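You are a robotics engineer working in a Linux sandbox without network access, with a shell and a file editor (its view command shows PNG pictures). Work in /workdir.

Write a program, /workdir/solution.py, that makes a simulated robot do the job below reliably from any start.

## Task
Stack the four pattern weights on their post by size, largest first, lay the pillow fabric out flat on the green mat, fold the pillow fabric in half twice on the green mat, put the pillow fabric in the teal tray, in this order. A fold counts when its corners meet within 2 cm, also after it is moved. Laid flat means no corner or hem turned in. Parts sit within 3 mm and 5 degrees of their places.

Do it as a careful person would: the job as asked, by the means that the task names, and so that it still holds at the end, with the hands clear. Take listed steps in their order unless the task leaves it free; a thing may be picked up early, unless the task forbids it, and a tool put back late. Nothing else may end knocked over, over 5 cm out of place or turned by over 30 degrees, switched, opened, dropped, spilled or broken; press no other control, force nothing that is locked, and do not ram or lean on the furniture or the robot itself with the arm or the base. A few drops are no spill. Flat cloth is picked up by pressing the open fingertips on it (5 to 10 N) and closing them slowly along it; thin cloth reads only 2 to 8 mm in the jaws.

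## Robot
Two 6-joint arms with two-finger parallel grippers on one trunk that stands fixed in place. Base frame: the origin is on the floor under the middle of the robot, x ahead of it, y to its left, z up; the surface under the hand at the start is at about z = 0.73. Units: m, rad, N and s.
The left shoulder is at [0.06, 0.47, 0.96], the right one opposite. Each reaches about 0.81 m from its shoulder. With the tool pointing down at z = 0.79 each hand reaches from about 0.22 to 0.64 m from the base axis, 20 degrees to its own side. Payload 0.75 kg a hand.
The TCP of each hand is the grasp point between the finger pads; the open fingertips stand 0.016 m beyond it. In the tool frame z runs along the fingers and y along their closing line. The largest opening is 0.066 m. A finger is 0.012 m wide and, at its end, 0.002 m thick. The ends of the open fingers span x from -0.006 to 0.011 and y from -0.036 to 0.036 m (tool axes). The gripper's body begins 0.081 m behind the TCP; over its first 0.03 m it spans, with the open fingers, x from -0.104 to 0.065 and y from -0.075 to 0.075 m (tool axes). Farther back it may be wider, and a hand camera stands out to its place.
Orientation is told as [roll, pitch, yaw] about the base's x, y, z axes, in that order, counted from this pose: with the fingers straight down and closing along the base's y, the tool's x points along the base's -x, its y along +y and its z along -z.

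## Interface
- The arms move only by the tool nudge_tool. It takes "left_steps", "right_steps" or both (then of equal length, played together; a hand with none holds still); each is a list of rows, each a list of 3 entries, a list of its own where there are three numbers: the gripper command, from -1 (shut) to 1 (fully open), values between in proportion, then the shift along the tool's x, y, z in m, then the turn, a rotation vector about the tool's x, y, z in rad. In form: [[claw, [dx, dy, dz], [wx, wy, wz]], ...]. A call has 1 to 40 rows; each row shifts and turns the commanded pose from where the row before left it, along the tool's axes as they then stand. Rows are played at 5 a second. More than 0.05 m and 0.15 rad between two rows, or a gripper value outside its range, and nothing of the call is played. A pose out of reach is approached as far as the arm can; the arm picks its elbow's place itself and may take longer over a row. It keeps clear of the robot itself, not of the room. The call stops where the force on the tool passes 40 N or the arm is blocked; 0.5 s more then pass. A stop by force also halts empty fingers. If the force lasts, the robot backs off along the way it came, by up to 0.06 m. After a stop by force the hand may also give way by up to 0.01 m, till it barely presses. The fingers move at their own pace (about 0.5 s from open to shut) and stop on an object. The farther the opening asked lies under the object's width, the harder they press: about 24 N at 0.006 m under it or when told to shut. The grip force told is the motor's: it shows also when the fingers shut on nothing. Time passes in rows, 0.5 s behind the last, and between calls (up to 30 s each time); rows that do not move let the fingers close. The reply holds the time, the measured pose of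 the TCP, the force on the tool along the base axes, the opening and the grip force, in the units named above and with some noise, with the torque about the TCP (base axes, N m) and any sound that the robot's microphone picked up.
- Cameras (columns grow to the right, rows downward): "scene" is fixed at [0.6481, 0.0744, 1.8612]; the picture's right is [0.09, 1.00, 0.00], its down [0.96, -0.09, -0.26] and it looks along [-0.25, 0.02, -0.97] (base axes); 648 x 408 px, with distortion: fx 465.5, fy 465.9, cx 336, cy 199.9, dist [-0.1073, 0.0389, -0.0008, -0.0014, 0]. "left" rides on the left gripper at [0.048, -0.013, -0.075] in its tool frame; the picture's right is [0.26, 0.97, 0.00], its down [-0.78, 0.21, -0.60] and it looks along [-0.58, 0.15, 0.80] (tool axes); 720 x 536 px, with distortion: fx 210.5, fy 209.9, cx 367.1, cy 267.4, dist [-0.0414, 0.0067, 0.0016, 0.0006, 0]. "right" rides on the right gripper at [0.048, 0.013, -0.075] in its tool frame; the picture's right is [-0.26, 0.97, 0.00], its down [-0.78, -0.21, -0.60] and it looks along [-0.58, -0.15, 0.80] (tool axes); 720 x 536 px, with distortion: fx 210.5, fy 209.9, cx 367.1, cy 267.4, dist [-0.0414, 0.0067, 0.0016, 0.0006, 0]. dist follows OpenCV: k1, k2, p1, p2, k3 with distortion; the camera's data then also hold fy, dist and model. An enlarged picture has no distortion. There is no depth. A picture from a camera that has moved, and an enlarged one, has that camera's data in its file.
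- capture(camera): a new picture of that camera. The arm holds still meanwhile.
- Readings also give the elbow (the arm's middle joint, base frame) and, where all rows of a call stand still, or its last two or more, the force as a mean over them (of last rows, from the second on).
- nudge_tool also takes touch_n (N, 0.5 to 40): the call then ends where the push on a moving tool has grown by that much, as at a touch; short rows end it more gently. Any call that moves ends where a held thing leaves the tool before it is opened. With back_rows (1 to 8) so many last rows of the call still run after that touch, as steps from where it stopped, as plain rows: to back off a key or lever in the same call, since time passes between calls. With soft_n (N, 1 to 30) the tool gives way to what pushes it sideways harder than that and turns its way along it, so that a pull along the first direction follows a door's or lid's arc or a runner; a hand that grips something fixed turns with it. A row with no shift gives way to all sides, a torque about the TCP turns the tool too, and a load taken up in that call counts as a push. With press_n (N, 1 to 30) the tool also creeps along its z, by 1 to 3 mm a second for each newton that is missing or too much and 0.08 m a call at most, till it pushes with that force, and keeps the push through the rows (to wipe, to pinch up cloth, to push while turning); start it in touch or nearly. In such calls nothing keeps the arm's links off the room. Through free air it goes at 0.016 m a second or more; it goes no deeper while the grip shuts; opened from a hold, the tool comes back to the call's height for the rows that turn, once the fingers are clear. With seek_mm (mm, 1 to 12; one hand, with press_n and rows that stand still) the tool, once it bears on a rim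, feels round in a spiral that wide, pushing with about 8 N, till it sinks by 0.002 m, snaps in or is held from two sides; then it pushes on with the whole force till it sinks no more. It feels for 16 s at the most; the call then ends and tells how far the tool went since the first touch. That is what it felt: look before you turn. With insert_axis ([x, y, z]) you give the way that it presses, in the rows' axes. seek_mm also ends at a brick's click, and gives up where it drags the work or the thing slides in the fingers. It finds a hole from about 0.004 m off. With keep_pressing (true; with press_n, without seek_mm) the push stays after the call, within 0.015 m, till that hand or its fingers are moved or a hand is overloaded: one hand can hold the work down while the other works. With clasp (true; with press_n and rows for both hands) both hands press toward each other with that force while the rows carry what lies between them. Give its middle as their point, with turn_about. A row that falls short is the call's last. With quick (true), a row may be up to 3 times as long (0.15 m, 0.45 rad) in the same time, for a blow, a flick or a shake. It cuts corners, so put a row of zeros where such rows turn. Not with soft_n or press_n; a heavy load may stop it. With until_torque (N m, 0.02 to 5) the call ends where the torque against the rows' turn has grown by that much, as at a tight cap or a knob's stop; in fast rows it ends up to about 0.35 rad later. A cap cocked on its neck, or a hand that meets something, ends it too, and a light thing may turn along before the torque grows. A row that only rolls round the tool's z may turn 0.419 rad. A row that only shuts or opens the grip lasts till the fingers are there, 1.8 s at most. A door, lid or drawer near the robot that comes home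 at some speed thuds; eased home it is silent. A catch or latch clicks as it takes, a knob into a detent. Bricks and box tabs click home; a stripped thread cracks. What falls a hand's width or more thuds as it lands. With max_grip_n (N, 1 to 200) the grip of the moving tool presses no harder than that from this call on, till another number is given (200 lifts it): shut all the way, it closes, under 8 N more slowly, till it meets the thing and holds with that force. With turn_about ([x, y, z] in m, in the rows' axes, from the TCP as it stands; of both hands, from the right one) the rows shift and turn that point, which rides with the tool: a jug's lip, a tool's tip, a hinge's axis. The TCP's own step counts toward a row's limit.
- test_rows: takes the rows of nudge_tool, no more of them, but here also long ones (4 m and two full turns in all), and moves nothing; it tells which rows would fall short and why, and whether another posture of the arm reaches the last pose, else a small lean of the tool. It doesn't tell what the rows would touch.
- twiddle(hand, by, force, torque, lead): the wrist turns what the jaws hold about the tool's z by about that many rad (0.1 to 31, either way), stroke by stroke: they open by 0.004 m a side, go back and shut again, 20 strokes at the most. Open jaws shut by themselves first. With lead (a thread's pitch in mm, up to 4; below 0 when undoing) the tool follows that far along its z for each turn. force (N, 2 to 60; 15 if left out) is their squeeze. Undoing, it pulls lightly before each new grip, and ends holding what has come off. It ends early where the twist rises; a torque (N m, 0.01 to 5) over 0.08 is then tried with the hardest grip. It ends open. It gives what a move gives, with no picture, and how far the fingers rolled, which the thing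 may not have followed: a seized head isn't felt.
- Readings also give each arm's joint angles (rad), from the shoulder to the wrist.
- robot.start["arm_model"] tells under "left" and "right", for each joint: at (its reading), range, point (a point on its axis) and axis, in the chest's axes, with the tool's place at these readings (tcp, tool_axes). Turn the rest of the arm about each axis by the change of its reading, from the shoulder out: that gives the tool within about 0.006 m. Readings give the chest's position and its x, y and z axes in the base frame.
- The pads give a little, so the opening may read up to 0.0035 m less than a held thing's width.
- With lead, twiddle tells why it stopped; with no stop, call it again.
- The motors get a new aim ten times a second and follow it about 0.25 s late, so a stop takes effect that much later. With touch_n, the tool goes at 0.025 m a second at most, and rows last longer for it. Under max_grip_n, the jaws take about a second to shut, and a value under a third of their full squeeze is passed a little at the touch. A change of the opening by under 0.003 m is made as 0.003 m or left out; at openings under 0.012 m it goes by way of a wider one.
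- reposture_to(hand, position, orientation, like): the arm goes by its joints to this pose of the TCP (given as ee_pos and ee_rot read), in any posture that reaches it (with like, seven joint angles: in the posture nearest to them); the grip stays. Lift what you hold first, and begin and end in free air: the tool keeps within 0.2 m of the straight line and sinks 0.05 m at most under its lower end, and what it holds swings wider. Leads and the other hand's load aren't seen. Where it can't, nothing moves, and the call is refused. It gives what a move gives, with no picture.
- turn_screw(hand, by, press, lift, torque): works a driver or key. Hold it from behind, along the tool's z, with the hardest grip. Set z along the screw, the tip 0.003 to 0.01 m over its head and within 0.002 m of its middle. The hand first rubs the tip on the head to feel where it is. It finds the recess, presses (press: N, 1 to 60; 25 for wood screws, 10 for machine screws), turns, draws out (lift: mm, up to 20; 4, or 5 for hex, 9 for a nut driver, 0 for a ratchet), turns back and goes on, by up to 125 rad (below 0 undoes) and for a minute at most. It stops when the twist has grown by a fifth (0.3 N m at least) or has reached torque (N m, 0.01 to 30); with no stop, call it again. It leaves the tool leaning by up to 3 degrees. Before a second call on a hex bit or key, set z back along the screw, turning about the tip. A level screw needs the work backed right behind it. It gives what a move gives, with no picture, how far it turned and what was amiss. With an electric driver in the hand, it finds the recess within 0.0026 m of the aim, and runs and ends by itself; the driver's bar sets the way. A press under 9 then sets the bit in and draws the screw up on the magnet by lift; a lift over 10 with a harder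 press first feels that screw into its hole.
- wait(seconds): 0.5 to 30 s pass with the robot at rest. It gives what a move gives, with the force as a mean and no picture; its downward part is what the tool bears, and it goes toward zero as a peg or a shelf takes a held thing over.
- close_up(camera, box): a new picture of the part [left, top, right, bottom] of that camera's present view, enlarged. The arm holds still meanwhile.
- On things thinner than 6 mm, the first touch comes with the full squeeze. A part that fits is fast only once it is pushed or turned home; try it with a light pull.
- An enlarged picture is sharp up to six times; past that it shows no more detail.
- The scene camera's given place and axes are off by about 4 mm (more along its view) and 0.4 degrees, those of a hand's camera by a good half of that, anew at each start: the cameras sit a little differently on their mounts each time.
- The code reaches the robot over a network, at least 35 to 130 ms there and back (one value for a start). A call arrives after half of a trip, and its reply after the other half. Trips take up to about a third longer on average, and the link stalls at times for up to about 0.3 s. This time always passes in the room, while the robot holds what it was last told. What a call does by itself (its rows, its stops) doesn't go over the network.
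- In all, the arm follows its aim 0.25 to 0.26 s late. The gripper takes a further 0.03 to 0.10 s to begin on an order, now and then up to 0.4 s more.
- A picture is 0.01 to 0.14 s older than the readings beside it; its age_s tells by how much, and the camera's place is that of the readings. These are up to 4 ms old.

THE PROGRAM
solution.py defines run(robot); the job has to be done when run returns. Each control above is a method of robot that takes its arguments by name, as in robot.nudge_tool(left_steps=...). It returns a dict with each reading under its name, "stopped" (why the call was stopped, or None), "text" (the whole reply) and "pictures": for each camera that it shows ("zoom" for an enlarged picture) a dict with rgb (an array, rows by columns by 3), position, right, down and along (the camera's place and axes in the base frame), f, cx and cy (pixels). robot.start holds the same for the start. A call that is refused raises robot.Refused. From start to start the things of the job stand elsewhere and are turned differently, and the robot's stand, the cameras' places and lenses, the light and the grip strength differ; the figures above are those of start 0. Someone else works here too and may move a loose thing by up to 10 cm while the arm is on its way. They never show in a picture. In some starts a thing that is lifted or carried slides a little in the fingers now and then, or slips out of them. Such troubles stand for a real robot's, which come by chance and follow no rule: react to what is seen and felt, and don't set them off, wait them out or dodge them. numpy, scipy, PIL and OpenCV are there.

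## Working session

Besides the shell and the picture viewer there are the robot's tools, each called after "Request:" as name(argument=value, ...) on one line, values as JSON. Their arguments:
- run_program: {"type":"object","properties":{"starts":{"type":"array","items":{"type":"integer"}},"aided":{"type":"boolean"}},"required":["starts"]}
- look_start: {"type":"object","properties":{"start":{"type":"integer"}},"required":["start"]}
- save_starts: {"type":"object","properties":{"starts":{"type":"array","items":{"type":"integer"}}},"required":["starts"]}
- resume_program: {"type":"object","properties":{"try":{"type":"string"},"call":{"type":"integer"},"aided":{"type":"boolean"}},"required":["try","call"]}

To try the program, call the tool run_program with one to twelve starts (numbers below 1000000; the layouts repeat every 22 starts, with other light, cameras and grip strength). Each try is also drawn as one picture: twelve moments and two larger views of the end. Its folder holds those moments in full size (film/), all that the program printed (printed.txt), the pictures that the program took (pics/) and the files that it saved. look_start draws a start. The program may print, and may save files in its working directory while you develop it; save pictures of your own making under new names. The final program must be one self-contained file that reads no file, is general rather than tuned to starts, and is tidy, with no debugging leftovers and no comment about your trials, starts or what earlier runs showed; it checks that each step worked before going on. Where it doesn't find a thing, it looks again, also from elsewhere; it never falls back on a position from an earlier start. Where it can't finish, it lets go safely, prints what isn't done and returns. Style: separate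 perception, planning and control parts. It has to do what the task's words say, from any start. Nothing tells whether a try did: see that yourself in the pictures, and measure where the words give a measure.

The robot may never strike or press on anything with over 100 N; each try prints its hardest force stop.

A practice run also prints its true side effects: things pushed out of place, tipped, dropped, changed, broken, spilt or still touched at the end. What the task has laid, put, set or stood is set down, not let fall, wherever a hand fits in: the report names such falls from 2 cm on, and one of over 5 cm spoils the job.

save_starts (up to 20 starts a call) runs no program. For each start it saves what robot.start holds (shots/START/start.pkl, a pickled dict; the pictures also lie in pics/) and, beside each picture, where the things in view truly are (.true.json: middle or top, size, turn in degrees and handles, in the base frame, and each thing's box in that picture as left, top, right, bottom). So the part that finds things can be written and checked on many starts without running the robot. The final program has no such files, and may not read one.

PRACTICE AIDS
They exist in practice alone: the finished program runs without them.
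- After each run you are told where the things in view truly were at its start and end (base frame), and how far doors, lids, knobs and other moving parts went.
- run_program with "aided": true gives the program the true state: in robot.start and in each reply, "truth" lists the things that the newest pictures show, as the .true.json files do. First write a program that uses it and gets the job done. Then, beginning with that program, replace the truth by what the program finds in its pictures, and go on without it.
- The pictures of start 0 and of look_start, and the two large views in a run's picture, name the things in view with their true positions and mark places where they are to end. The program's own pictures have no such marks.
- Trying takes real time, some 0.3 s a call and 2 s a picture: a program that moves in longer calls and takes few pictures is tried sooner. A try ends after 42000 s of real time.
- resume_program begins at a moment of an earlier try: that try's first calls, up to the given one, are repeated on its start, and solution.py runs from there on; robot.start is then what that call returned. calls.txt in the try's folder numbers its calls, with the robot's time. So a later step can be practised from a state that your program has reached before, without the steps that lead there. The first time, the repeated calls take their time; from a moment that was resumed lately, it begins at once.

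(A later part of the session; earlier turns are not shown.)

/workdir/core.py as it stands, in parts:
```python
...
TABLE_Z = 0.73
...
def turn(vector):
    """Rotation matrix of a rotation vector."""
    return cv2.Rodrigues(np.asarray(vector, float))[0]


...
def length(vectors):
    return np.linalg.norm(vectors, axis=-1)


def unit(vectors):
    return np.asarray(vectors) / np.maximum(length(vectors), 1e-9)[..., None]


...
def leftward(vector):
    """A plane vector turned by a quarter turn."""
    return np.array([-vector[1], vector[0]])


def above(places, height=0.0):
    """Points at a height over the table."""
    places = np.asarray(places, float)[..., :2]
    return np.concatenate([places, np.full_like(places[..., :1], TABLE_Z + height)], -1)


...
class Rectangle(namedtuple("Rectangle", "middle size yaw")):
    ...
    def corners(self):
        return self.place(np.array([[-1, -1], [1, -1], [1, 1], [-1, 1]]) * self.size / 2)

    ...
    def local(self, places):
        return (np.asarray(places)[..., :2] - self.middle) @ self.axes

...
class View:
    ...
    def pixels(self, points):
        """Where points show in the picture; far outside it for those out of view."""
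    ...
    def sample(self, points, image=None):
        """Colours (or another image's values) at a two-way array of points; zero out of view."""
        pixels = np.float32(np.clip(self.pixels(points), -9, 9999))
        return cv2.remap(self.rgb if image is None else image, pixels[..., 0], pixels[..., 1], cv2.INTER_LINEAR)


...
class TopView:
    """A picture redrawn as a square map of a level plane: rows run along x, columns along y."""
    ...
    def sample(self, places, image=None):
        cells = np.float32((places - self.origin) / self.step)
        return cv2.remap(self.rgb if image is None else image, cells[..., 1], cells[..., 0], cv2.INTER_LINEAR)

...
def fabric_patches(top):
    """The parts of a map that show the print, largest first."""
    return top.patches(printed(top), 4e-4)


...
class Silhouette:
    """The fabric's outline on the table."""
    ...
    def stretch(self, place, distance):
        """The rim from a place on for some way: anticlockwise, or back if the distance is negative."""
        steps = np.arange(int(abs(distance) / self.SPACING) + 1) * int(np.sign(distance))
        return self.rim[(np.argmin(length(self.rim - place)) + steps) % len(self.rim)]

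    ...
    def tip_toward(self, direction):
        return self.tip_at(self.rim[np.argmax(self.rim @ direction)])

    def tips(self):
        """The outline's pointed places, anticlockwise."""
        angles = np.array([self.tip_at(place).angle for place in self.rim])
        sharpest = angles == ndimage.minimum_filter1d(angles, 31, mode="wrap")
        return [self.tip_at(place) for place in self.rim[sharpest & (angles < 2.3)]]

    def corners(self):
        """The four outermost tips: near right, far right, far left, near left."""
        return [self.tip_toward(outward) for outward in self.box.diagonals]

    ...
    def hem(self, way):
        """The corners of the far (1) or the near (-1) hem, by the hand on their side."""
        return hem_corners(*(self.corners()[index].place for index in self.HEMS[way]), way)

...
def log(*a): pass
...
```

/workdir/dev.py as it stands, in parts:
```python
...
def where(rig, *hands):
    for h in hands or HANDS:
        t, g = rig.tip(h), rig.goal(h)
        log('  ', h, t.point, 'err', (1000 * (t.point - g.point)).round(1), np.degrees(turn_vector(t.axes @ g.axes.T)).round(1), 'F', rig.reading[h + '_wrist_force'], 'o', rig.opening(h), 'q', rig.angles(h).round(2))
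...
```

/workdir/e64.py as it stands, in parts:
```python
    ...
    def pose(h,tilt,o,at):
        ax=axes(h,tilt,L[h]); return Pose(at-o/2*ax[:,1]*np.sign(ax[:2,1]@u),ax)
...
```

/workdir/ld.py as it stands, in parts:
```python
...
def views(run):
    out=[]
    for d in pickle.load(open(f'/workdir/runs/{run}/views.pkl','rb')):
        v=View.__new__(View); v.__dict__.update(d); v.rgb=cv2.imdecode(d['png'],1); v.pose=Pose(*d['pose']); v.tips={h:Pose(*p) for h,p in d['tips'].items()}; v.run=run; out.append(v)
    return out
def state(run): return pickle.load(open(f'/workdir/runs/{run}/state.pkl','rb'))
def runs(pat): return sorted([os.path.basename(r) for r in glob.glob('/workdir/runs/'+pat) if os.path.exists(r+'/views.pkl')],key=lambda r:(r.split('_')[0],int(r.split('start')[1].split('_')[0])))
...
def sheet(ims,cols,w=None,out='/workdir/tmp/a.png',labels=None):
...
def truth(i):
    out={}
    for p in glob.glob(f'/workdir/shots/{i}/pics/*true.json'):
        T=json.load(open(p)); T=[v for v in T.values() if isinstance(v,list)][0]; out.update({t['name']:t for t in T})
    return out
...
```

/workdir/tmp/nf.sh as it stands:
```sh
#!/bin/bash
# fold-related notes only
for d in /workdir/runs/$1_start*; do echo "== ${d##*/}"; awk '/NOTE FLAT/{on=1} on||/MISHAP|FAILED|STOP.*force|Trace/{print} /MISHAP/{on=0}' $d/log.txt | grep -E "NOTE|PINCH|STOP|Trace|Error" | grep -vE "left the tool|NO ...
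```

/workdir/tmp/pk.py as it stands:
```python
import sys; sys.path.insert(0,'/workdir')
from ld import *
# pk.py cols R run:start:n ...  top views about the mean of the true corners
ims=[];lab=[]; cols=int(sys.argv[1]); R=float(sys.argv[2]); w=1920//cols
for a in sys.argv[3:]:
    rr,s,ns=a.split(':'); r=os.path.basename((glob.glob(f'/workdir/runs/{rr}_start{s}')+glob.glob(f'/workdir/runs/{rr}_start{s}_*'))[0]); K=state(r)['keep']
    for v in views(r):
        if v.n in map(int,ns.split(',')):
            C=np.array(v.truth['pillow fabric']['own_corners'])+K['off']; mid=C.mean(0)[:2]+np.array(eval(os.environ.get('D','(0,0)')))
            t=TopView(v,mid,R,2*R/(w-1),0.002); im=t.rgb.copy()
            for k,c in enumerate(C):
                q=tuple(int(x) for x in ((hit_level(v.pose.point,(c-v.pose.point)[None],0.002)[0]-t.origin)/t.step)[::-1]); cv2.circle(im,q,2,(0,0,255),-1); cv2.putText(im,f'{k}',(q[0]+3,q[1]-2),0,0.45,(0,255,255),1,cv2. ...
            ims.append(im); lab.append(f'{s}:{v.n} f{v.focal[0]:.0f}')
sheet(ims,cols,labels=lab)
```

```bash
cd /workdir && cat e71.py; ls -d runs/13[3-9]* runs/12[5-9]* runs/13[0-2]*; python3 - <<'E'
from ld import *
for r in runs('1[23]*'):
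    try: V=views(r)
    except Exception as e: continue
    z=[v.n for v in V if v.hand and not np.any(v.distortion) and v.truth.get('pillow fabric') and np.ptp(np.array(v.truth['pillow fabric']['own_corners']),axis=0).max()<0.05]
    if z: print(r,z)
E
```

```text
def main(robot):
    rig,table=resumed(robot); h='right'; log('NOTE',str(V).replace("'",'').replace(' ','')); seen=look_at_fabric(rig,table); u,a=seen.box.axes.T; c=seen.tip_toward(u-a).place
    def shot(tag):
        t=above(c-0.02*u,0.008); rig.hand_view(h,t+0.04*np.array(list(product((-1,1),(-.3,.3),(-.3,.4))))) if tag=='z' else rig.hand_view(h); C=TC3(); log('NOTE',tag,*[ss(C[a]-C[b]) for a,b in KEEP['rel'][1:]],ss(C[KEEP['rel'][0][1]][:2]))
    ax=hand_axes(a,0.4); at=lambda b,i,z: Pose(above(c-b*u+i*a,z),ax)
    travel(rig,{h:at(0.05,0,0.05)},0.006)
    for b,i,push in V['presses']:
        rig.move({h:[at(0.05,i,0.04),at(0.045,i,0.02),at(b,i,0.016)]},speed=0.08); press_down(rig,{h:at(b,i,0.005)},push)
        rig.move({h:at(b,i,0.04)},speed=0.1); shot(ss([1000*b,1000*i]))
    rig.move({h:at(0.02,-0.01,0.045)}); shot('z')
runs/125_start7
runs/126_start7
runs/127_start7
runs/128_start7
runs/129_start7
runs/130_start7
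runs/131_start7
runs/132_start7
runs/133_start22
runs/133_start23
runs/133_start24
runs/133_start25
runs/133_start26
runs/133_start27
runs/133_start28
runs/133_start30
runs/133_start31
runs/133_start32
runs/133_start33
runs/133_start34
runs/137_start23
runs/138_start23
runs/139_start23
125_start7 [218]
132_start7 [252]
```

```bash
cd /workdir && python3 - <<'E'
from ld import *
ims=[];lab=[]
for r,n in (('125_start7',218),('132_start7',252)):
    K=state(r)['keep']
    for v in views(r):
        if v.n==n and v.hand:
            im=v.rgb.copy(); C=np.array(v.truth['pillow fabric']['own_corners'])+K['off']
            print(im.shape,v.focal,(1000*(C-[*C[0,:2],.73])).round())
            for k,c in enumerate(C):
                q=tuple(int(x) for x in np.ravel(v.pixels(c))); cv2.circle(im,q,3,(0,0,255),-1); cv2.putText(im,str(k),(q[0]+4,q[1]),0,0.6,(0,255,255),1)
            ims.append(im[::-1,::-1]); lab.append(r)
sheet(ims,2,w=900,labels=lab)
E
```

```text
(540, 720, 3) [485.8 485.8] [[  0.   0.  16.]
 [  4.   3.   1.]
 [  2.  -9.   1.]
 [  3. -18.   1.]]
(540, 720, 3) [993.2 993.2] [[ 0.  0. 10.]
 [-1. -3.  1.]
 [11. -5.  1.]
 [ 8.  3.  2.]]
```

View /workdir/tmp/a.png

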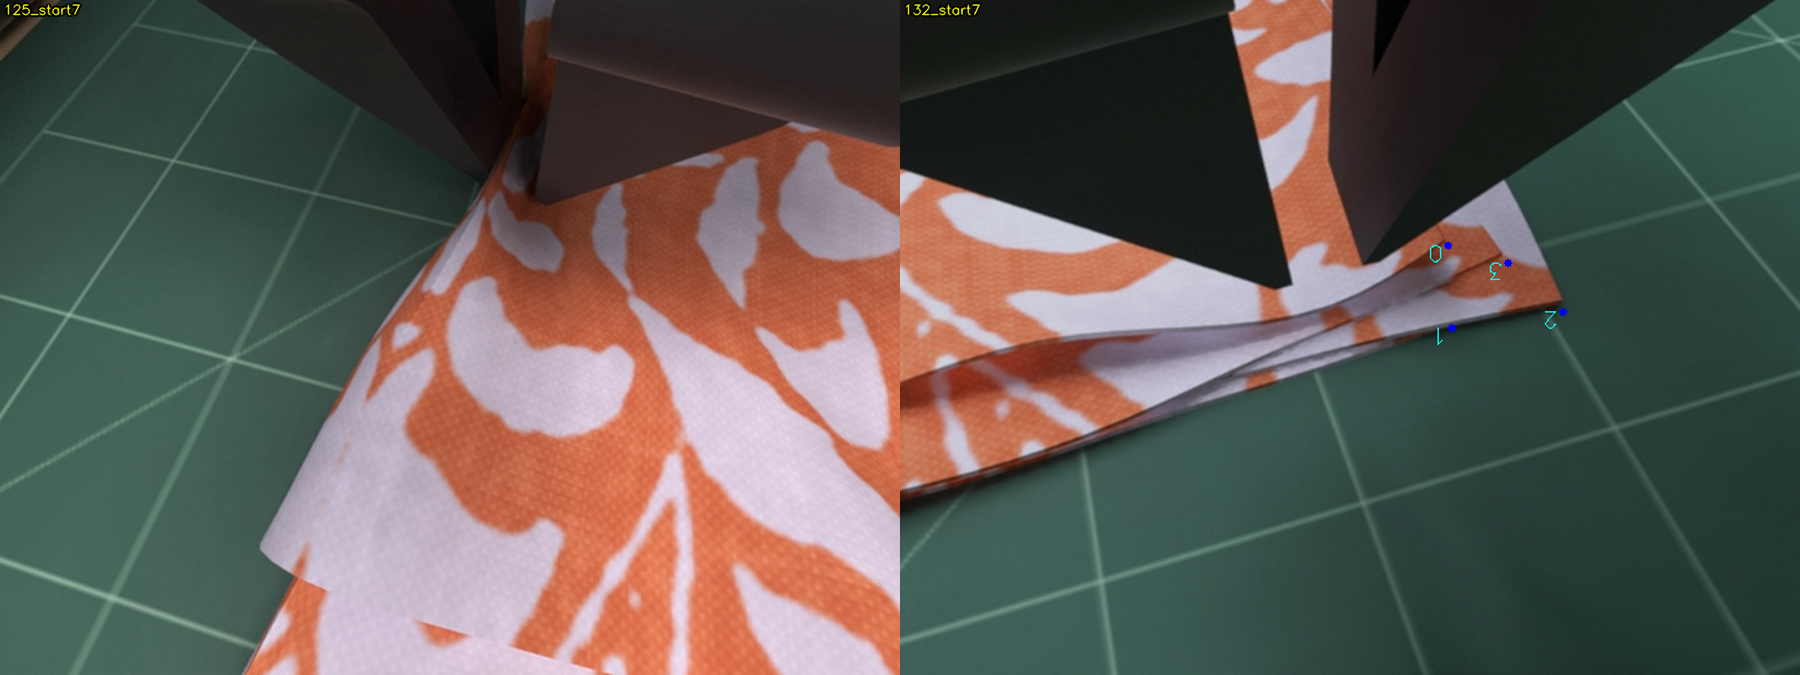

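```bash
cd /workdir && cat > tmp/col.py <<'E'
import sys; sys.path.insert(0,'/workdir')
from ld import *
out=[]
for r in runs('1[0-3]*')+runs('09*'):
    try: V=views(r); K=state(r)['keep']
    except Exception as e: continue
    last=None
    for v in V:
        f=v.truth.get('pillow fabric')
        if v.hand or v.focal[0]<600 or not f: continue
        C=np.array(f['own_corners'])
        if np.ptp(C,axis=0).max()<0.05 and C[:,2].max()<0.77 and min(t.point[2] for t in v.tips.values())>0.9:
            out.append((r,v.n,round(1000*length(C[:,None]-C[None]).max()),round(v.focal[0])))
print(len(out)); print(' '.join(f'{r}:{n}:{s}' for r,n,s,f in out)); pickle.dump(out,open('/workdir/tmp/packets.pkl','wb'))
E
time python3 tmp/col.py
```

```text
72
101_start7:201:38 108_start7:209:23 113_start7:197:51 113_start7:209:51 113_start7:222:32 117_start7:203:26 118_start7:207:26 119_start7:240:16 119_start7:250:16 120_start7:196:23 120_start7:207:23 120_start7:221:47 121_start7:213:23 121_start7:242:38 122_start7:213:23 122_start7:242:33 123_start7:213:23 123_start7:240:60 124_start7:213:23 124_start7:223:21 125_start7:213:23 125_start7:235:17 128_start7:199:37 128_start7:216:39 128_start7:227:42 129_start7:203:33 130_start7:203:33 130_start7:220:20 130_start7:231:20 130_start7:245:28 131_start7:200:29 131_start7:237:30 132_start7:207:33 133_start22:175:27 133_start22:189:17 133_start22:200:17 133_start23:157:27 133_start23:171:24 133_start23:182:25 133_start23:197:20 133_start27:180:38 133_start27:194:20 133_start27:205:19 133_start27:219:17 133_start30:195:34 133_start30:199:34 133_start30:203:34 133_start30:207:34 133_start30:211:34 133_start30:215:34 133_start30:219:34 133_start30:223:34 133_start31:282:27 133_start31:296:16 133_start31:307:16 133_start31:322:41 133_start34:219:23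 133_start34:233:11 133_start34:244:12 133_start34:259:11 093_start1:702:54 093_start2:289:42 093_start2:305:43 093_start2:309:43 093_start8:288:49 093_start10:339:38 093_start10:354:33 093_start10:358:33 093_start11:456:53 093_start11:471:57 094_start7:205:35 099_start7:193:28
real	0m11.008s
user	0m8.787s
sys	0m0.721s
```

```bash
cd /workdir && python3 tmp/pk.py 6 0.05 133:22:175,189,200 133:23:157,171,182,197 133:27:180,194,205,219 133:31:282,296,307,322 133:34:219,233,244,259 119:7:240 125:7:235 130:7:220,245 124:7:223
```

```text
(no output)
```

View /workdir/tmp/a.png

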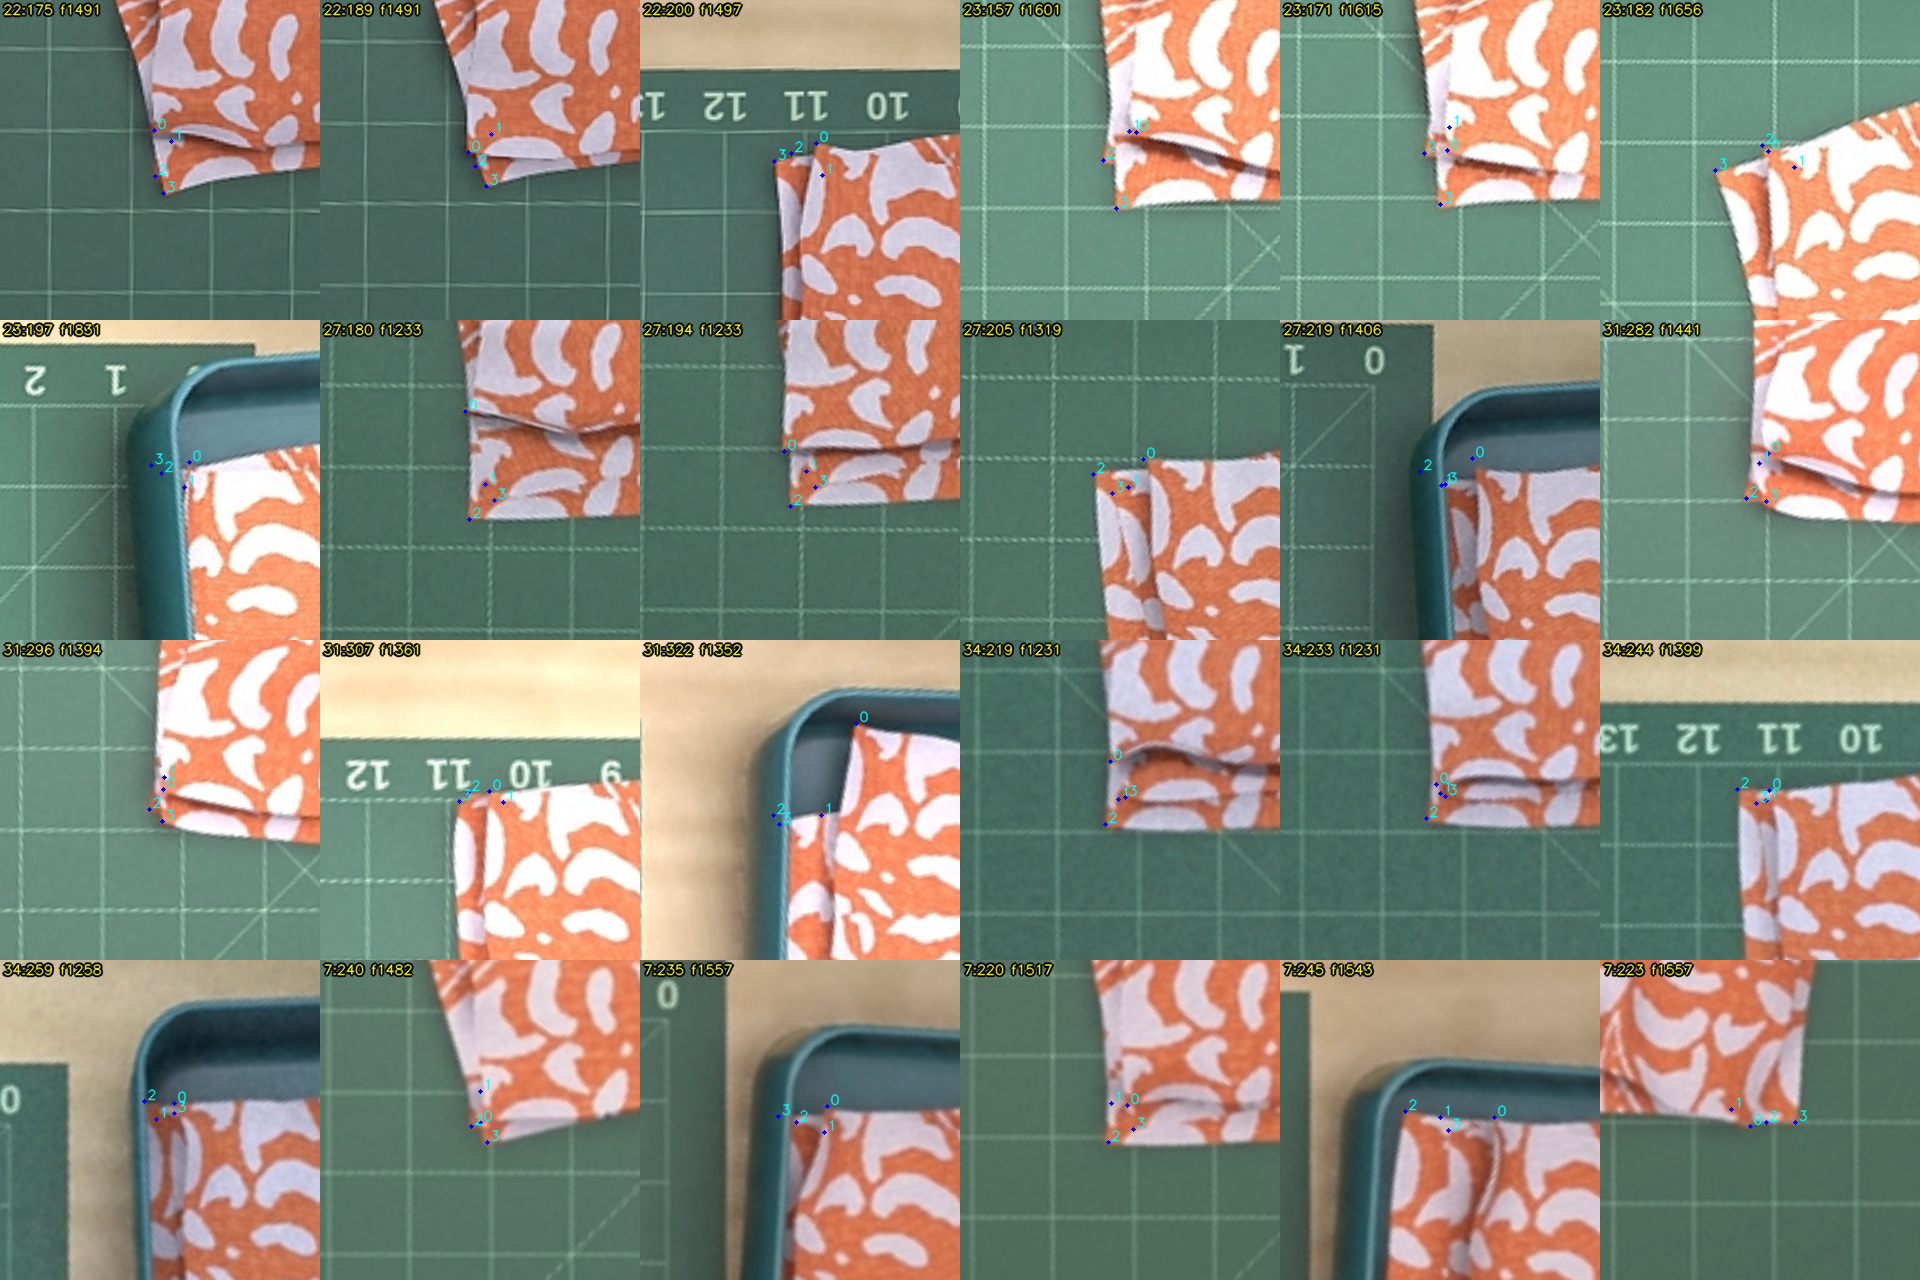

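```bash
cd /workdir && cat > tmp/tp.py <<'E'
import sys; sys.path.insert(0,'/workdir')
from ld import *
import re
def sil(v,h=0.003,reach=0.36):
    C=np.array(v.truth['pillow fabric']['centre']); t=TopView(v,C[:2],reach,0.001,h); return Silhouette(t,fabric_patches(t)[0])
def cp(s,index,n=(80,60)):
    hems=[s.stretch(s.corners()[index].place, way*(-1)**index)[12:] for way in (-0.07,0.07)]
    axes=np.array([unit(hem[-1]-hem[0]) for hem in hems]); normals=leftward(axes.T).T
    meeting=np.linalg.lstsq(normals,np.sum(normals*np.mean(hems,axis=1),axis=1),rcond=None)[0]
    return s.top.sample(meeting+0.001*np.moveaxis(np.mgrid[-4:n[0],-4:n[1]],0,-1)@axes)
if __name__=='__main__':
    ims=[];lab=[];F={}
    for r in runs('133*'):
        ns=[int(n) for n in re.findall(r'\[(\d+) [^\n]*NOTE FLAT',open(f'runs/{r}/log.txt').read())]
        V={v.n:v for v in views(r)} if ns else {}
        for n in ns[:1]:
            s=sil(V[n]); F[r]=n
            for k in range(4): ims.append(cp(s,k)); lab.append(f'{r[9:]}:{k}')
    print(F); sheet(ims,12,w=160,labels=lab)
E
python3 tmp/tp.py
```

```text
{'133_start22': 126, '133_start23': 105, '133_start26': 105, '133_start27': 117, '133_start30': 126, '133_start31': 212, '133_start33': 166, '133_start34': 168}
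```

View /workdir/tmp/a.png

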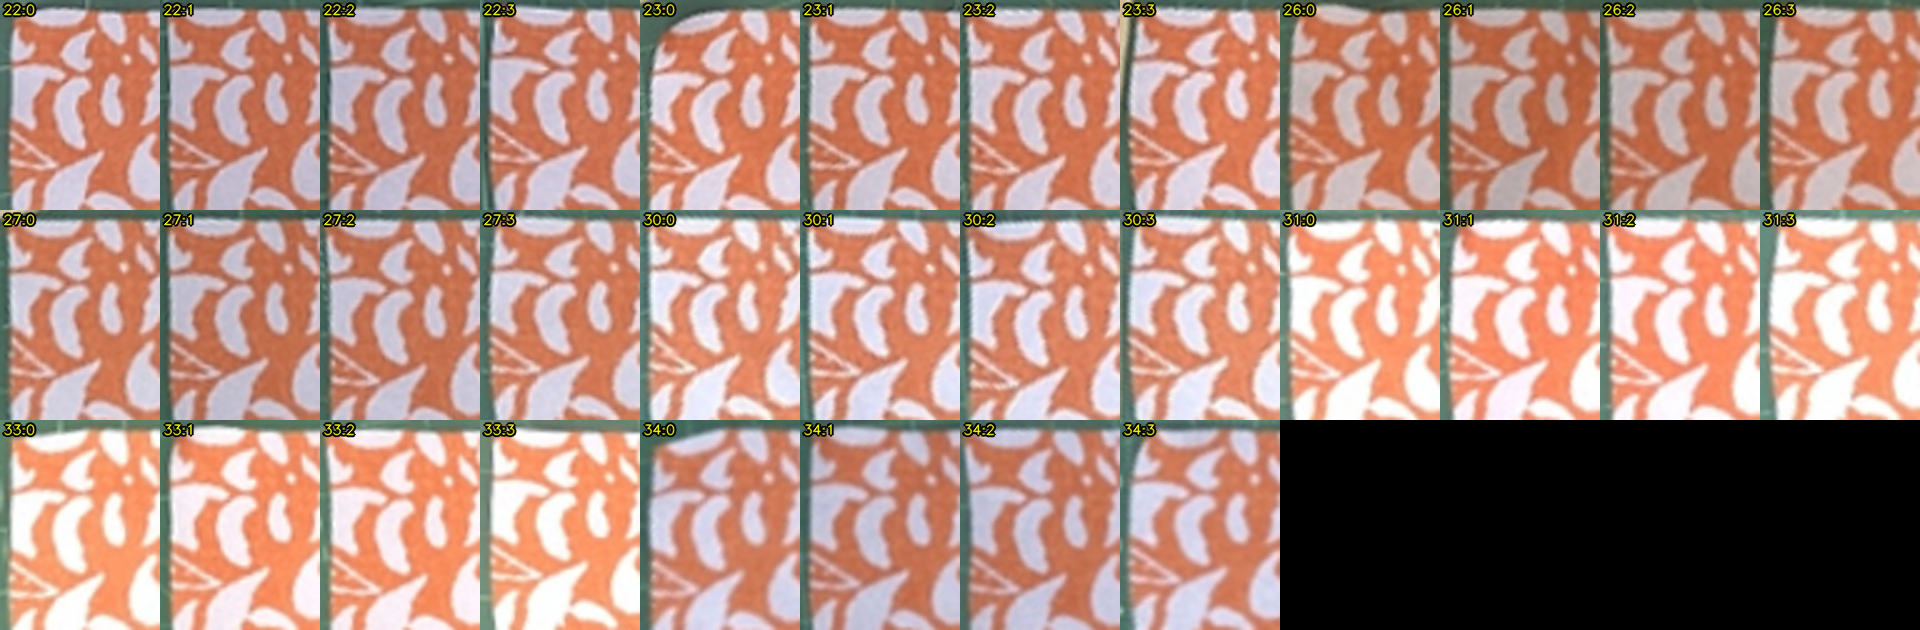

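```bash
cd /workdir && cat > tmp/tc.py <<'E'
import sys; sys.path.insert(0,'/workdir'); sys.path.insert(0,'/workdir/tmp')
from tp import *
from scipy.optimize import minimize
F={'133_start22': 126, '133_start23': 105, '133_start26': 105, '133_start27': 117, '133_start30': 126, '133_start31': 212, '133_start33': 166, '133_start34': 168}
_T={}
def fig(rgb):
    l=np.log(np.float32(rgb)+12); return l[...,2]-l[...,0]
def template(r):
    r=r if r in F else '133_start27'
    if r not in _T:
        s=sil([v for v in views(r) if v.n==F[r]][0]); _T[r]=cv2.GaussianBlur(np.median([fig(cp(s,k))[4:,4:] for k in range(4)],axis=0),(0,0),1.0)
    return _T[r]
U,Vv=np.arange(60),np.arange(36)
def surface(p,O,r,t):
    # p: along, across (mm) of the flat-laid corner from O, yaw, bend1, bend2, height, skew
    ang=np.interp(U,[0,17,27,39,49],[p[3],p[3],p[4],p[4],0])
    back=np.cumsum((1-np.cos(ang))[::-1])[::-1]; z=np.cumsum(np.sin(ang)[::-1])[::-1]
    a=(p[0]+U+back)[:,None]+p[2]*Vv[None]*1.0; b=p[1]+Vv[None]-p[2]*(U[:,None]-30)
    return np.dstack([O+0.001*(a[...,None]*r+b[...,None]*t),TABLE_Z+0.001*(3+z[:,None]+0*a)])
def fit(v,T,O,r,t):
    img=cv2.GaussianBlur(fig(v.rgb),(0,0),0.001*v.focal[0]/length(v.pose.point-above(O)))
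    best=[]
    for yaw in np.linspace(-.2,.2,9):
        R=turn([0,0,yaw])[:2,:2]; ax=np.array([R@r,R@t])
        m=v.sample(above(O+0.001*np.moveaxis(np.mgrid[10:130,-15:85],0,-1)@ax,0.003),img)
        sc=cv2.matchTemplate(m,np.float32(T[26:76,4:54]),cv2.TM_CCOEFF_NORMED); k=np.unravel_index(sc.argmax(),sc.shape)
        best.append((sc.max(),k[0]+10-26,k[1]-15-4,ax))
    s0,a,b,ax=max(best,key=lambda x:x[0]); W=np.where(U<25,3.,1.)[:,None]*np.ones(len(Vv))*(U[:,None]>1)*(Vv>1); W/=W.sum(); A=T[:60,:36]; A=A-(W*A).sum(); A/=np.sqrt((W*A*A).sum())
    def cost(p):
        B=v.sample(surface(p,O,*ax),img); B=B-(W*B).sum(); return -(W*A*B).sum()/np.sqrt((W*B*B).sum())
    p=min(([a,b,0,t1,t2] for t1 in np.arange(0,1.5,.15) for t2 in np.arange(-.4,.6,.2)),key=cost)
    o=minimize(cost,p,method='Nelder-Mead',options=dict(initial_simplex=np.vstack([p,p+np.diag([1.5,1.5,.04,.15,.15])]),xatol=.01,fatol=1e-4))
    S=surface(o.x,O,*ax); return S[0,0],s0,-o.fun,o.x,v.sample(S)
if __name__=='__main__':
  ims=[];lab=[]; cache={}
  for r,n,spread,_ in pickle.load(open('/workdir/tmp/packets.pkl','rb')):
    if r<'117' or r=='133_start30': continue
    if r not in cache: cache={r:({v.n:v for v in views(r)},state(r)['keep'])}
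    V,K=cache[r]; v=V[n]; C=np.array(v.truth['pillow fabric']['own_corners'])+K['off']
    if C[:,1].mean()>0.16: continue
    s=sil(v,0.002,0.2); sg=np.sign(s.box.local(C.mean(0))); k=int(np.argmax(s.box.size)); ax=-(s.box.axes*sg).T; rr,tt=ax[k],ax[1-k]
    O=s.tip_toward(-rr-tt).place; p,s0,s1,x,im=fit(v,template(r),O,rr,tt); top=C[np.argmax(C[:,2])]
    loc=lambda q:np.r_[(q[:2]-O)@rr,(q[:2]-O)@tt,q[2]-.73]*1000
    print(r,n,spread,'true',loc(top).round(),'err',(loc(p)-loc(top)).round(),f'{s0:.2f} {s1:.2f}',x[3:].round(2),'O',round(1000*length(C[:,:2]-O).min()),'est',round(1000*length(p-above(O,.001))),'true',round(1000*length(C-top).max()))
    ims.append(im); lab.append(f'{r[-2:]}:{n}')
  sheet(ims,16,w=120,labels=lab)
E
python3 tmp/tc.py
```

```text
117_start7 203 26 true [15. -0. 21.] err [-5.  0. -6.] 0.90 0.93 [ 0.82 -0.23] O 2 est 17 true 26
118_start7 207 26 true [14.  1. 21.] err [-4.  0. -5.] 0.90 0.93 [ 0.82 -0.19] O 3 est 17 true 26
119_start7 240 16 true [ 7. -2. 14.] err [-1.  2. -2.] 0.96 0.98 [ 0.56 -0.12] O 1 est 13 true 15
119_start7 250 16 true [ 8. -2. 14.] err [-2.  2.  0.] 0.96 0.97 [0.49 0.02] O 1 est 15 true 15
120_start7 196 23 true [16. -4. 15.] err [-1. -1. -3.] 0.92 0.96 [ 0.79 -0.35] O 1 est 19 true 23
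120_start7 207 23 true [17. -4. 15.] err [-1. -1. -7.] 0.95 0.96 [ 0.66 -0.42] O 1 est 19 true 23
121_start7 213 23 true [17. -6. 15.] err [-1. -1. -6.] 0.95 0.96 [ 0.67 -0.36] O 2 est 20 true 23
122_start7 213 23 true [17. -4. 15.] err [-1. -1. -7.] 0.95 0.96 [ 0.66 -0.42] O 1 est 19 true 23
123_start7 213 23 true [17. -4. 15.] err [-1. -1. -7.] 0.95 0.96 [ 0.66 -0.42] O 1 est 19 true 23
124_start7 213 23 true [17. -4. 15.] err [-1. -1. -7.] 0.95 0.96 [ 0.66 -0.42] O 1 est 19 true 23
124_start7 223 21 true [15. -3. 14.] err [-2. -1. -7.] 0.83 0.95 [ 0.8  -0.61] O 2 est 15 true 21
125_start7 213 23 true [17. -4. 15.] err [-1. -1. -7.] 0.95 0.96 [ 0.66 -0.42] O 1 est 19 true 23
128_start7 199 37 true [18. -3. 20.] err [ -1.   0. -10.] 0.94 0.98 [ 0.62 -0.29] O 3 est 19 true 28
128_start7 216 39 true [22. -4.  7.] err [ 3. -1. 21.] 0.94 0.97 [0.65 0.52] O 2 est 37 true 25
128_start7 227 42 true [25. -3.  8.] err [ 0. -0. -9.] 0.93 0.96 [ 0.33 -0.52] O 2 est 25 true 26
129_start7 203 33 true [25.  3. 19.] err [-4.  0.  5.] 0.97 0.79 [1.11 0.03] O 2 est 31 true 33
130_start7 203 33 true [27.  2. 19.] err [-5. -0.  6.] 0.96 0.80 [1.11 0.05] O 2 est 32 true 33
130_start7 220 20 true [11.  6. 15.] err [ 1. -0.  2.] 0.96 0.97 [ 0.74 -0.06] O 2 est 21 true 20
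130_start7 231 20 true [15.  1. 15.] err [ 1.  1. -2.] 0.96 0.93 [ 0.74 -0.22] O 3 est 20 true 20
131_start7 200 29 true [ 2.  5. 11.] err [ 6. -4. 27.] 0.70 0.85 [0.72 1.11] O 3 est 38 true 29
131_start7 237 30 true [ 3.  2. 14.] err [ 7. -2. 26.] 0.88 0.92 [0.9  1.04] O 1 est 40 true 30
132_start7 207 33 true [27.  1. 19.] err [-4. -1.  7.] 0.97 0.80 [1.11 0.1 ] O 2 est 34 true 33
133_start22 175 27 true [20. -4. 21.] err [-2. -1. -7.] 0.91 0.94 [ 0.89 -0.32] O 1 est 22 true 27
133_start22 189 17 true [10. -6.  9.] err [ -2.   1. -18.] 0.94 0.97 [-0.19 -0.37] O 1 est 14 true 13
133_start22 200 17 true [10. -6. 10.] err [-1. -0.  0.] 0.94 0.98 [0.24 0.08] O 2 est 14 true 14
133_start23 157 27 true [21.  1. 17.] err [-2. -2. -1.] 0.93 0.92 [ 0.77 -0.11] O 1 est 24 true 27
133_start23 171 24 true [15. -1. 11.] err [-1. -2.  0.] 0.91 0.95 [ 0.39 -0.01] O 1 est 18 true 19
133_start23 182 25 true [14. -2. 11.] err [ 0. -2. -8.] 0.94 0.95 [ 0.36 -0.36] O 2 est 15 true 18
133_start27 180 38 true [31. -0. 20.] err [-2. -1. -1.] 0.94 0.75 [ 1.15 -0.22] O 2 est 35 true 38
133_start27 194 20 true [14. -1. 11.] err [ 2.  0. -1.] 0.96 0.97 [ 0.44 -0.11] O 3 est 18 true 20
133_start27 205 19 true [15. -2. 11.] err [1. 2. 4.] 0.96 0.98 [0.42 0.15] O 2 est 21 true 19
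133_start31 282 27 true [14.  4. 23.] err [ -3.  -3. -13.] 0.77 0.88 [ 0.81 -0.44] O 1 est 15 true 27
133_start31 296 16 true [ 7.  2. 13.] err [ -1.  -3. -10.] 0.79 0.92 [ 0.51 -0.53] O 1 est 7 true 14
133_start31 307 16 true [ 7.  0. 13.] err [ -0.  -2. -11.] 0.82 0.94 [-0.55  0.5 ] O 2 est 7 true 14
133_start34 219 23 true [16.  4. 18.] err [ 2. -1.  9.] 0.95 0.80 [1.03 0.19] O 1 est 32 true 23
133_start34 233 11 true [5. 6. 8.] err [ 4. -4.  8.] 0.95 0.94 [0.3 0.3] O 1 est 18 true 10
133_start34 244 12 true [10.  0.  8.] err [ 1. -2. -5.] 0.94 0.94 [-0.34  0.35] O 2 est 12 true 12
```

```bash
cd /workdir && bash tmp/nf.sh 133 | cut -c1-1500 | grep -A1 -E "start(22|31|23|27|34)"; R=0.15 python3 tmp/hv.py 133 5 22:200-222 31:307-322 34:244-252
```

```text
== 133_start22
126 FLAT 166 -1.0|axis 0.87 0 -0.04|axis 0.76 -1 -0.04|Pl23|Pr23|143 FOLD[18,-438,0][15,-441,0]|size [18,14] 1.044|axis 0.52 6 -0.04|150 right 0-3[-8,3,0]1-2[-10,7,0]|154 FOLD[-421,-4,0][-423,0,0]|size [15,3] 1.037|near [-8,3,0]|Pr23|Pl42|end [519,11]|[-37,1,49] [-46,-7,19]|[-22,9,53] [-46,9,47]|[16,-3,4] [-5,-8,20]|175 FOLD[26,[-10,-4,21],[-6,4,1],[6,-1,1],[10,1,5]]|size [23,3] 1.083|189 FOLD[16,[-3,-4,9],[-8,4,1],[2,-1,2],[8,2,5]]|size [23,3] 1.084|200 FOLD[16,[-4,4,10],[5,8,1],[-2,-2,2],[1,-8,5]]|size [20,6] 1.088|Pl21|Pl23|Pl23|Pl21|Pl23|245 MISHAP the jaws get no clean hold of all layers|389 FLAT 538 1.0|axis 0.74 -1 0.04|axis 0.87 0 0.04|Pl23|Pr23|406 FOLD[10,436,4][14,435,8]|size [18,11] 1.039|axis 0.6 -6 0.04|413 right 0-3[8,7,-4]1-2[8,3,-1]|417 FOLD[428,15,5][428,11,8]|size [19,9] 1.039|near [8,3,-1]|Pr96|Pl34|Pr21|Pr26|end [452,-63]|[-58,1,48] [-137,26,18]|[-55,0,43] [-145,24,10]|[-23,-6,0] [-144,25,13]|454 FOLD[146,[43,-3,3],[-101,22,16],[20,-9,3],[38,-9,9]]|size [13,-7] 0.944|468 FOLD[148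,[45,-6,2],[-100,22,15],[16,-8,3],[38,-10,8]]|size [14,-4] 0.952|479 FOLD[157,[-22,-43,2],[60,92,14],[-14,-14,3],[-24,-35,8]]|size [10,0] 0.944|Pl55|493 FOLD[173,[-26,-24,7],[79,86,9],[-25,-48,47],[-28,-15,7]]|size [14,-16] 0.958|in 11|493 DONE 706|
== 133_start23
105 FLAT 147 -1.0|axis 0.86 -1 -0.04|axis 0.78 2 -0.04|Pl21|Pr23|125 FOLD[80,-431,0][78,-431,1]|size [19,13] 1.046|axis 0.76 7 -0.04|132 right 0-3[-10,5,0]1-2[-11,6,0]|136 FOLD[-433,-6,0][-434,-5,0]|size [21,9] 1.043|near [-10,5,0]|Pr25|Pl51|end [509,-13]|[-32,4,50] [-43,1,20]|[-29,13,64] [-53,5,28]|[24,-4,0] [2,-1,16]|157 FOLD[27,[-7,2,17],[-9,3,1],[0,-5,1],[15,-1,1]]|size [19,11] 1.086|171 FOLD[24,[-2,0,11],[-10,4,1],[-2,-4,1],[14,0,1]]|size [19,9] 1.087|182 FOLD[25,[-1,1,11],[2,11,1],[-5,1,1],[3,-14,1]]|size [19,9] 1.071|Pl51|197 FOLD[19,[-1,2,20],[3,7,4],[-1,-1,6],[-1,-8,16]]|size [18,-11] 1.007|in 8|197 DONE 294|
--
== 133_start27
117 FLAT 164 -1.0|axis 0.87 0 0.0|axis 0.77 0 -0.04|Pl2|Pr24|Pl24|146 FOLD[44,-436,0][41,-435,1]|size [20,12] 1.046|axis 0.62 7 -0.04|153 right 0-3[-9,-1,-1]1-2[-11,5,0]|157 FOLD[-416,-20,0][-418,-14,1]|size [14,0] 1.021|near [-9,-1,-1]|162 STOP (left hand): F 51 N |Pr22|Pl45|end [516,13]|[-31,2,44] [-42,-4,17]|[-22,14,45] [-61,2,18]|[5,3,1] [-22,-5,19]|180 FOLD[38,[-20,-3,20],[2,2,1],[12,-3,1],[6,5,2]]|size [18,10] 1.078|194 FOLD[19,[-8,-4,11],[-2,2,1],[8,-3,1],[2,5,3]]|size [18,11] 1.08|205 FOLD[19,[-5,8,11],[2,3,1],[-2,-8,1],[4,-2,2]]|size [19,11] 1.073|Pl41|219 FOLD[17,[-4,7,17],[2,0,5],[-2,-7,7],[2,1,7]]|size [15,-3] 1.019|in 13|219 DONE 328|
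--
== 133_start31
212 FLAT 288 -1.0|axis 0.84 0 0.0|axis 0.78 0 -0.04|Pl2|Pr22|Pl2|Pl22|250 FOLD[-17,-437,0][-15,-438,0]|size [20,13] 1.049|axis 0.69 5 -0.04|257 right 0-3[-11,3,0]1-2[-11,3,0]|261 FOLD[-423,8,0][-423,8,0]|size [18,1] 1.024|near [-11,3,0]|Pr27|Pl32|end [516,8]|[-29,0,42] [-34,5,19]|[-36,10,42] [-45,18,34]|[12,2,9] [-3,2,22]|282 FOLD[26,[-8,2,23],[-5,0,1],[6,-4,1],[7,2,10]]|size [12,4] 1.042|296 FOLD[15,[-3,1,13],[-7,2,1],[3,-3,1],[7,1,8]]|size [13,3] 1.042|307 FOLD[15,[0,2,13],[1,8,1],[-2,-4,1],[2,-6,8]]|size [13,5] 1.047|Pl83|322 FOLD[40,[-22,14,13],[6,6,5],[6,-9,5],[10,-11,16]]|size [31,11] 1.116|in 4|322 DONE 458|
--
== 133_start34
168 FLAT 231 -1.0|axis 0.84 -3 -0.04|axis 0.74 0 0.0|Pl22|Pr22|185 FOLD[3,-434,-2][4,-438,-1]|size [21,11] 1.049|axis 0.64 3 -0.04|192 right 0-3[-6,2,-1]1-2[-10,2,0]|196 FOLD[-429,-1,-3][-433,-1,-2]|size [18,8] 1.032|near [-6,2,-1]|201 STOP (left hand): F 47 N |Pr3|Pl37|end [535,20]|[-38,0,39] [-40,11,27]|[-28,17,42] [-42,18,42]|[1,4,9] [-9,1,16]|219 FOLD[23,[-9,1,18],[0,0,2],[8,-4,3],[1,4,11]]|size [13,12] 1.068|233 FOLD[11,[-4,0,7],[-2,0,2],[6,-4,3],[0,3,8]]|size [13,12] 1.067|244 FOLD[12,[-1,4,8],[0,2,2],[-3,-7,3],[3,0,8]]|size [15,10] 1.048|Pl4|259 FOLD[11,[-1,4,14],[2,-2,8],[-3,-6,10],[2,4,14]]|size [10,1] 1.005|in 12|259 DONE 382|
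```

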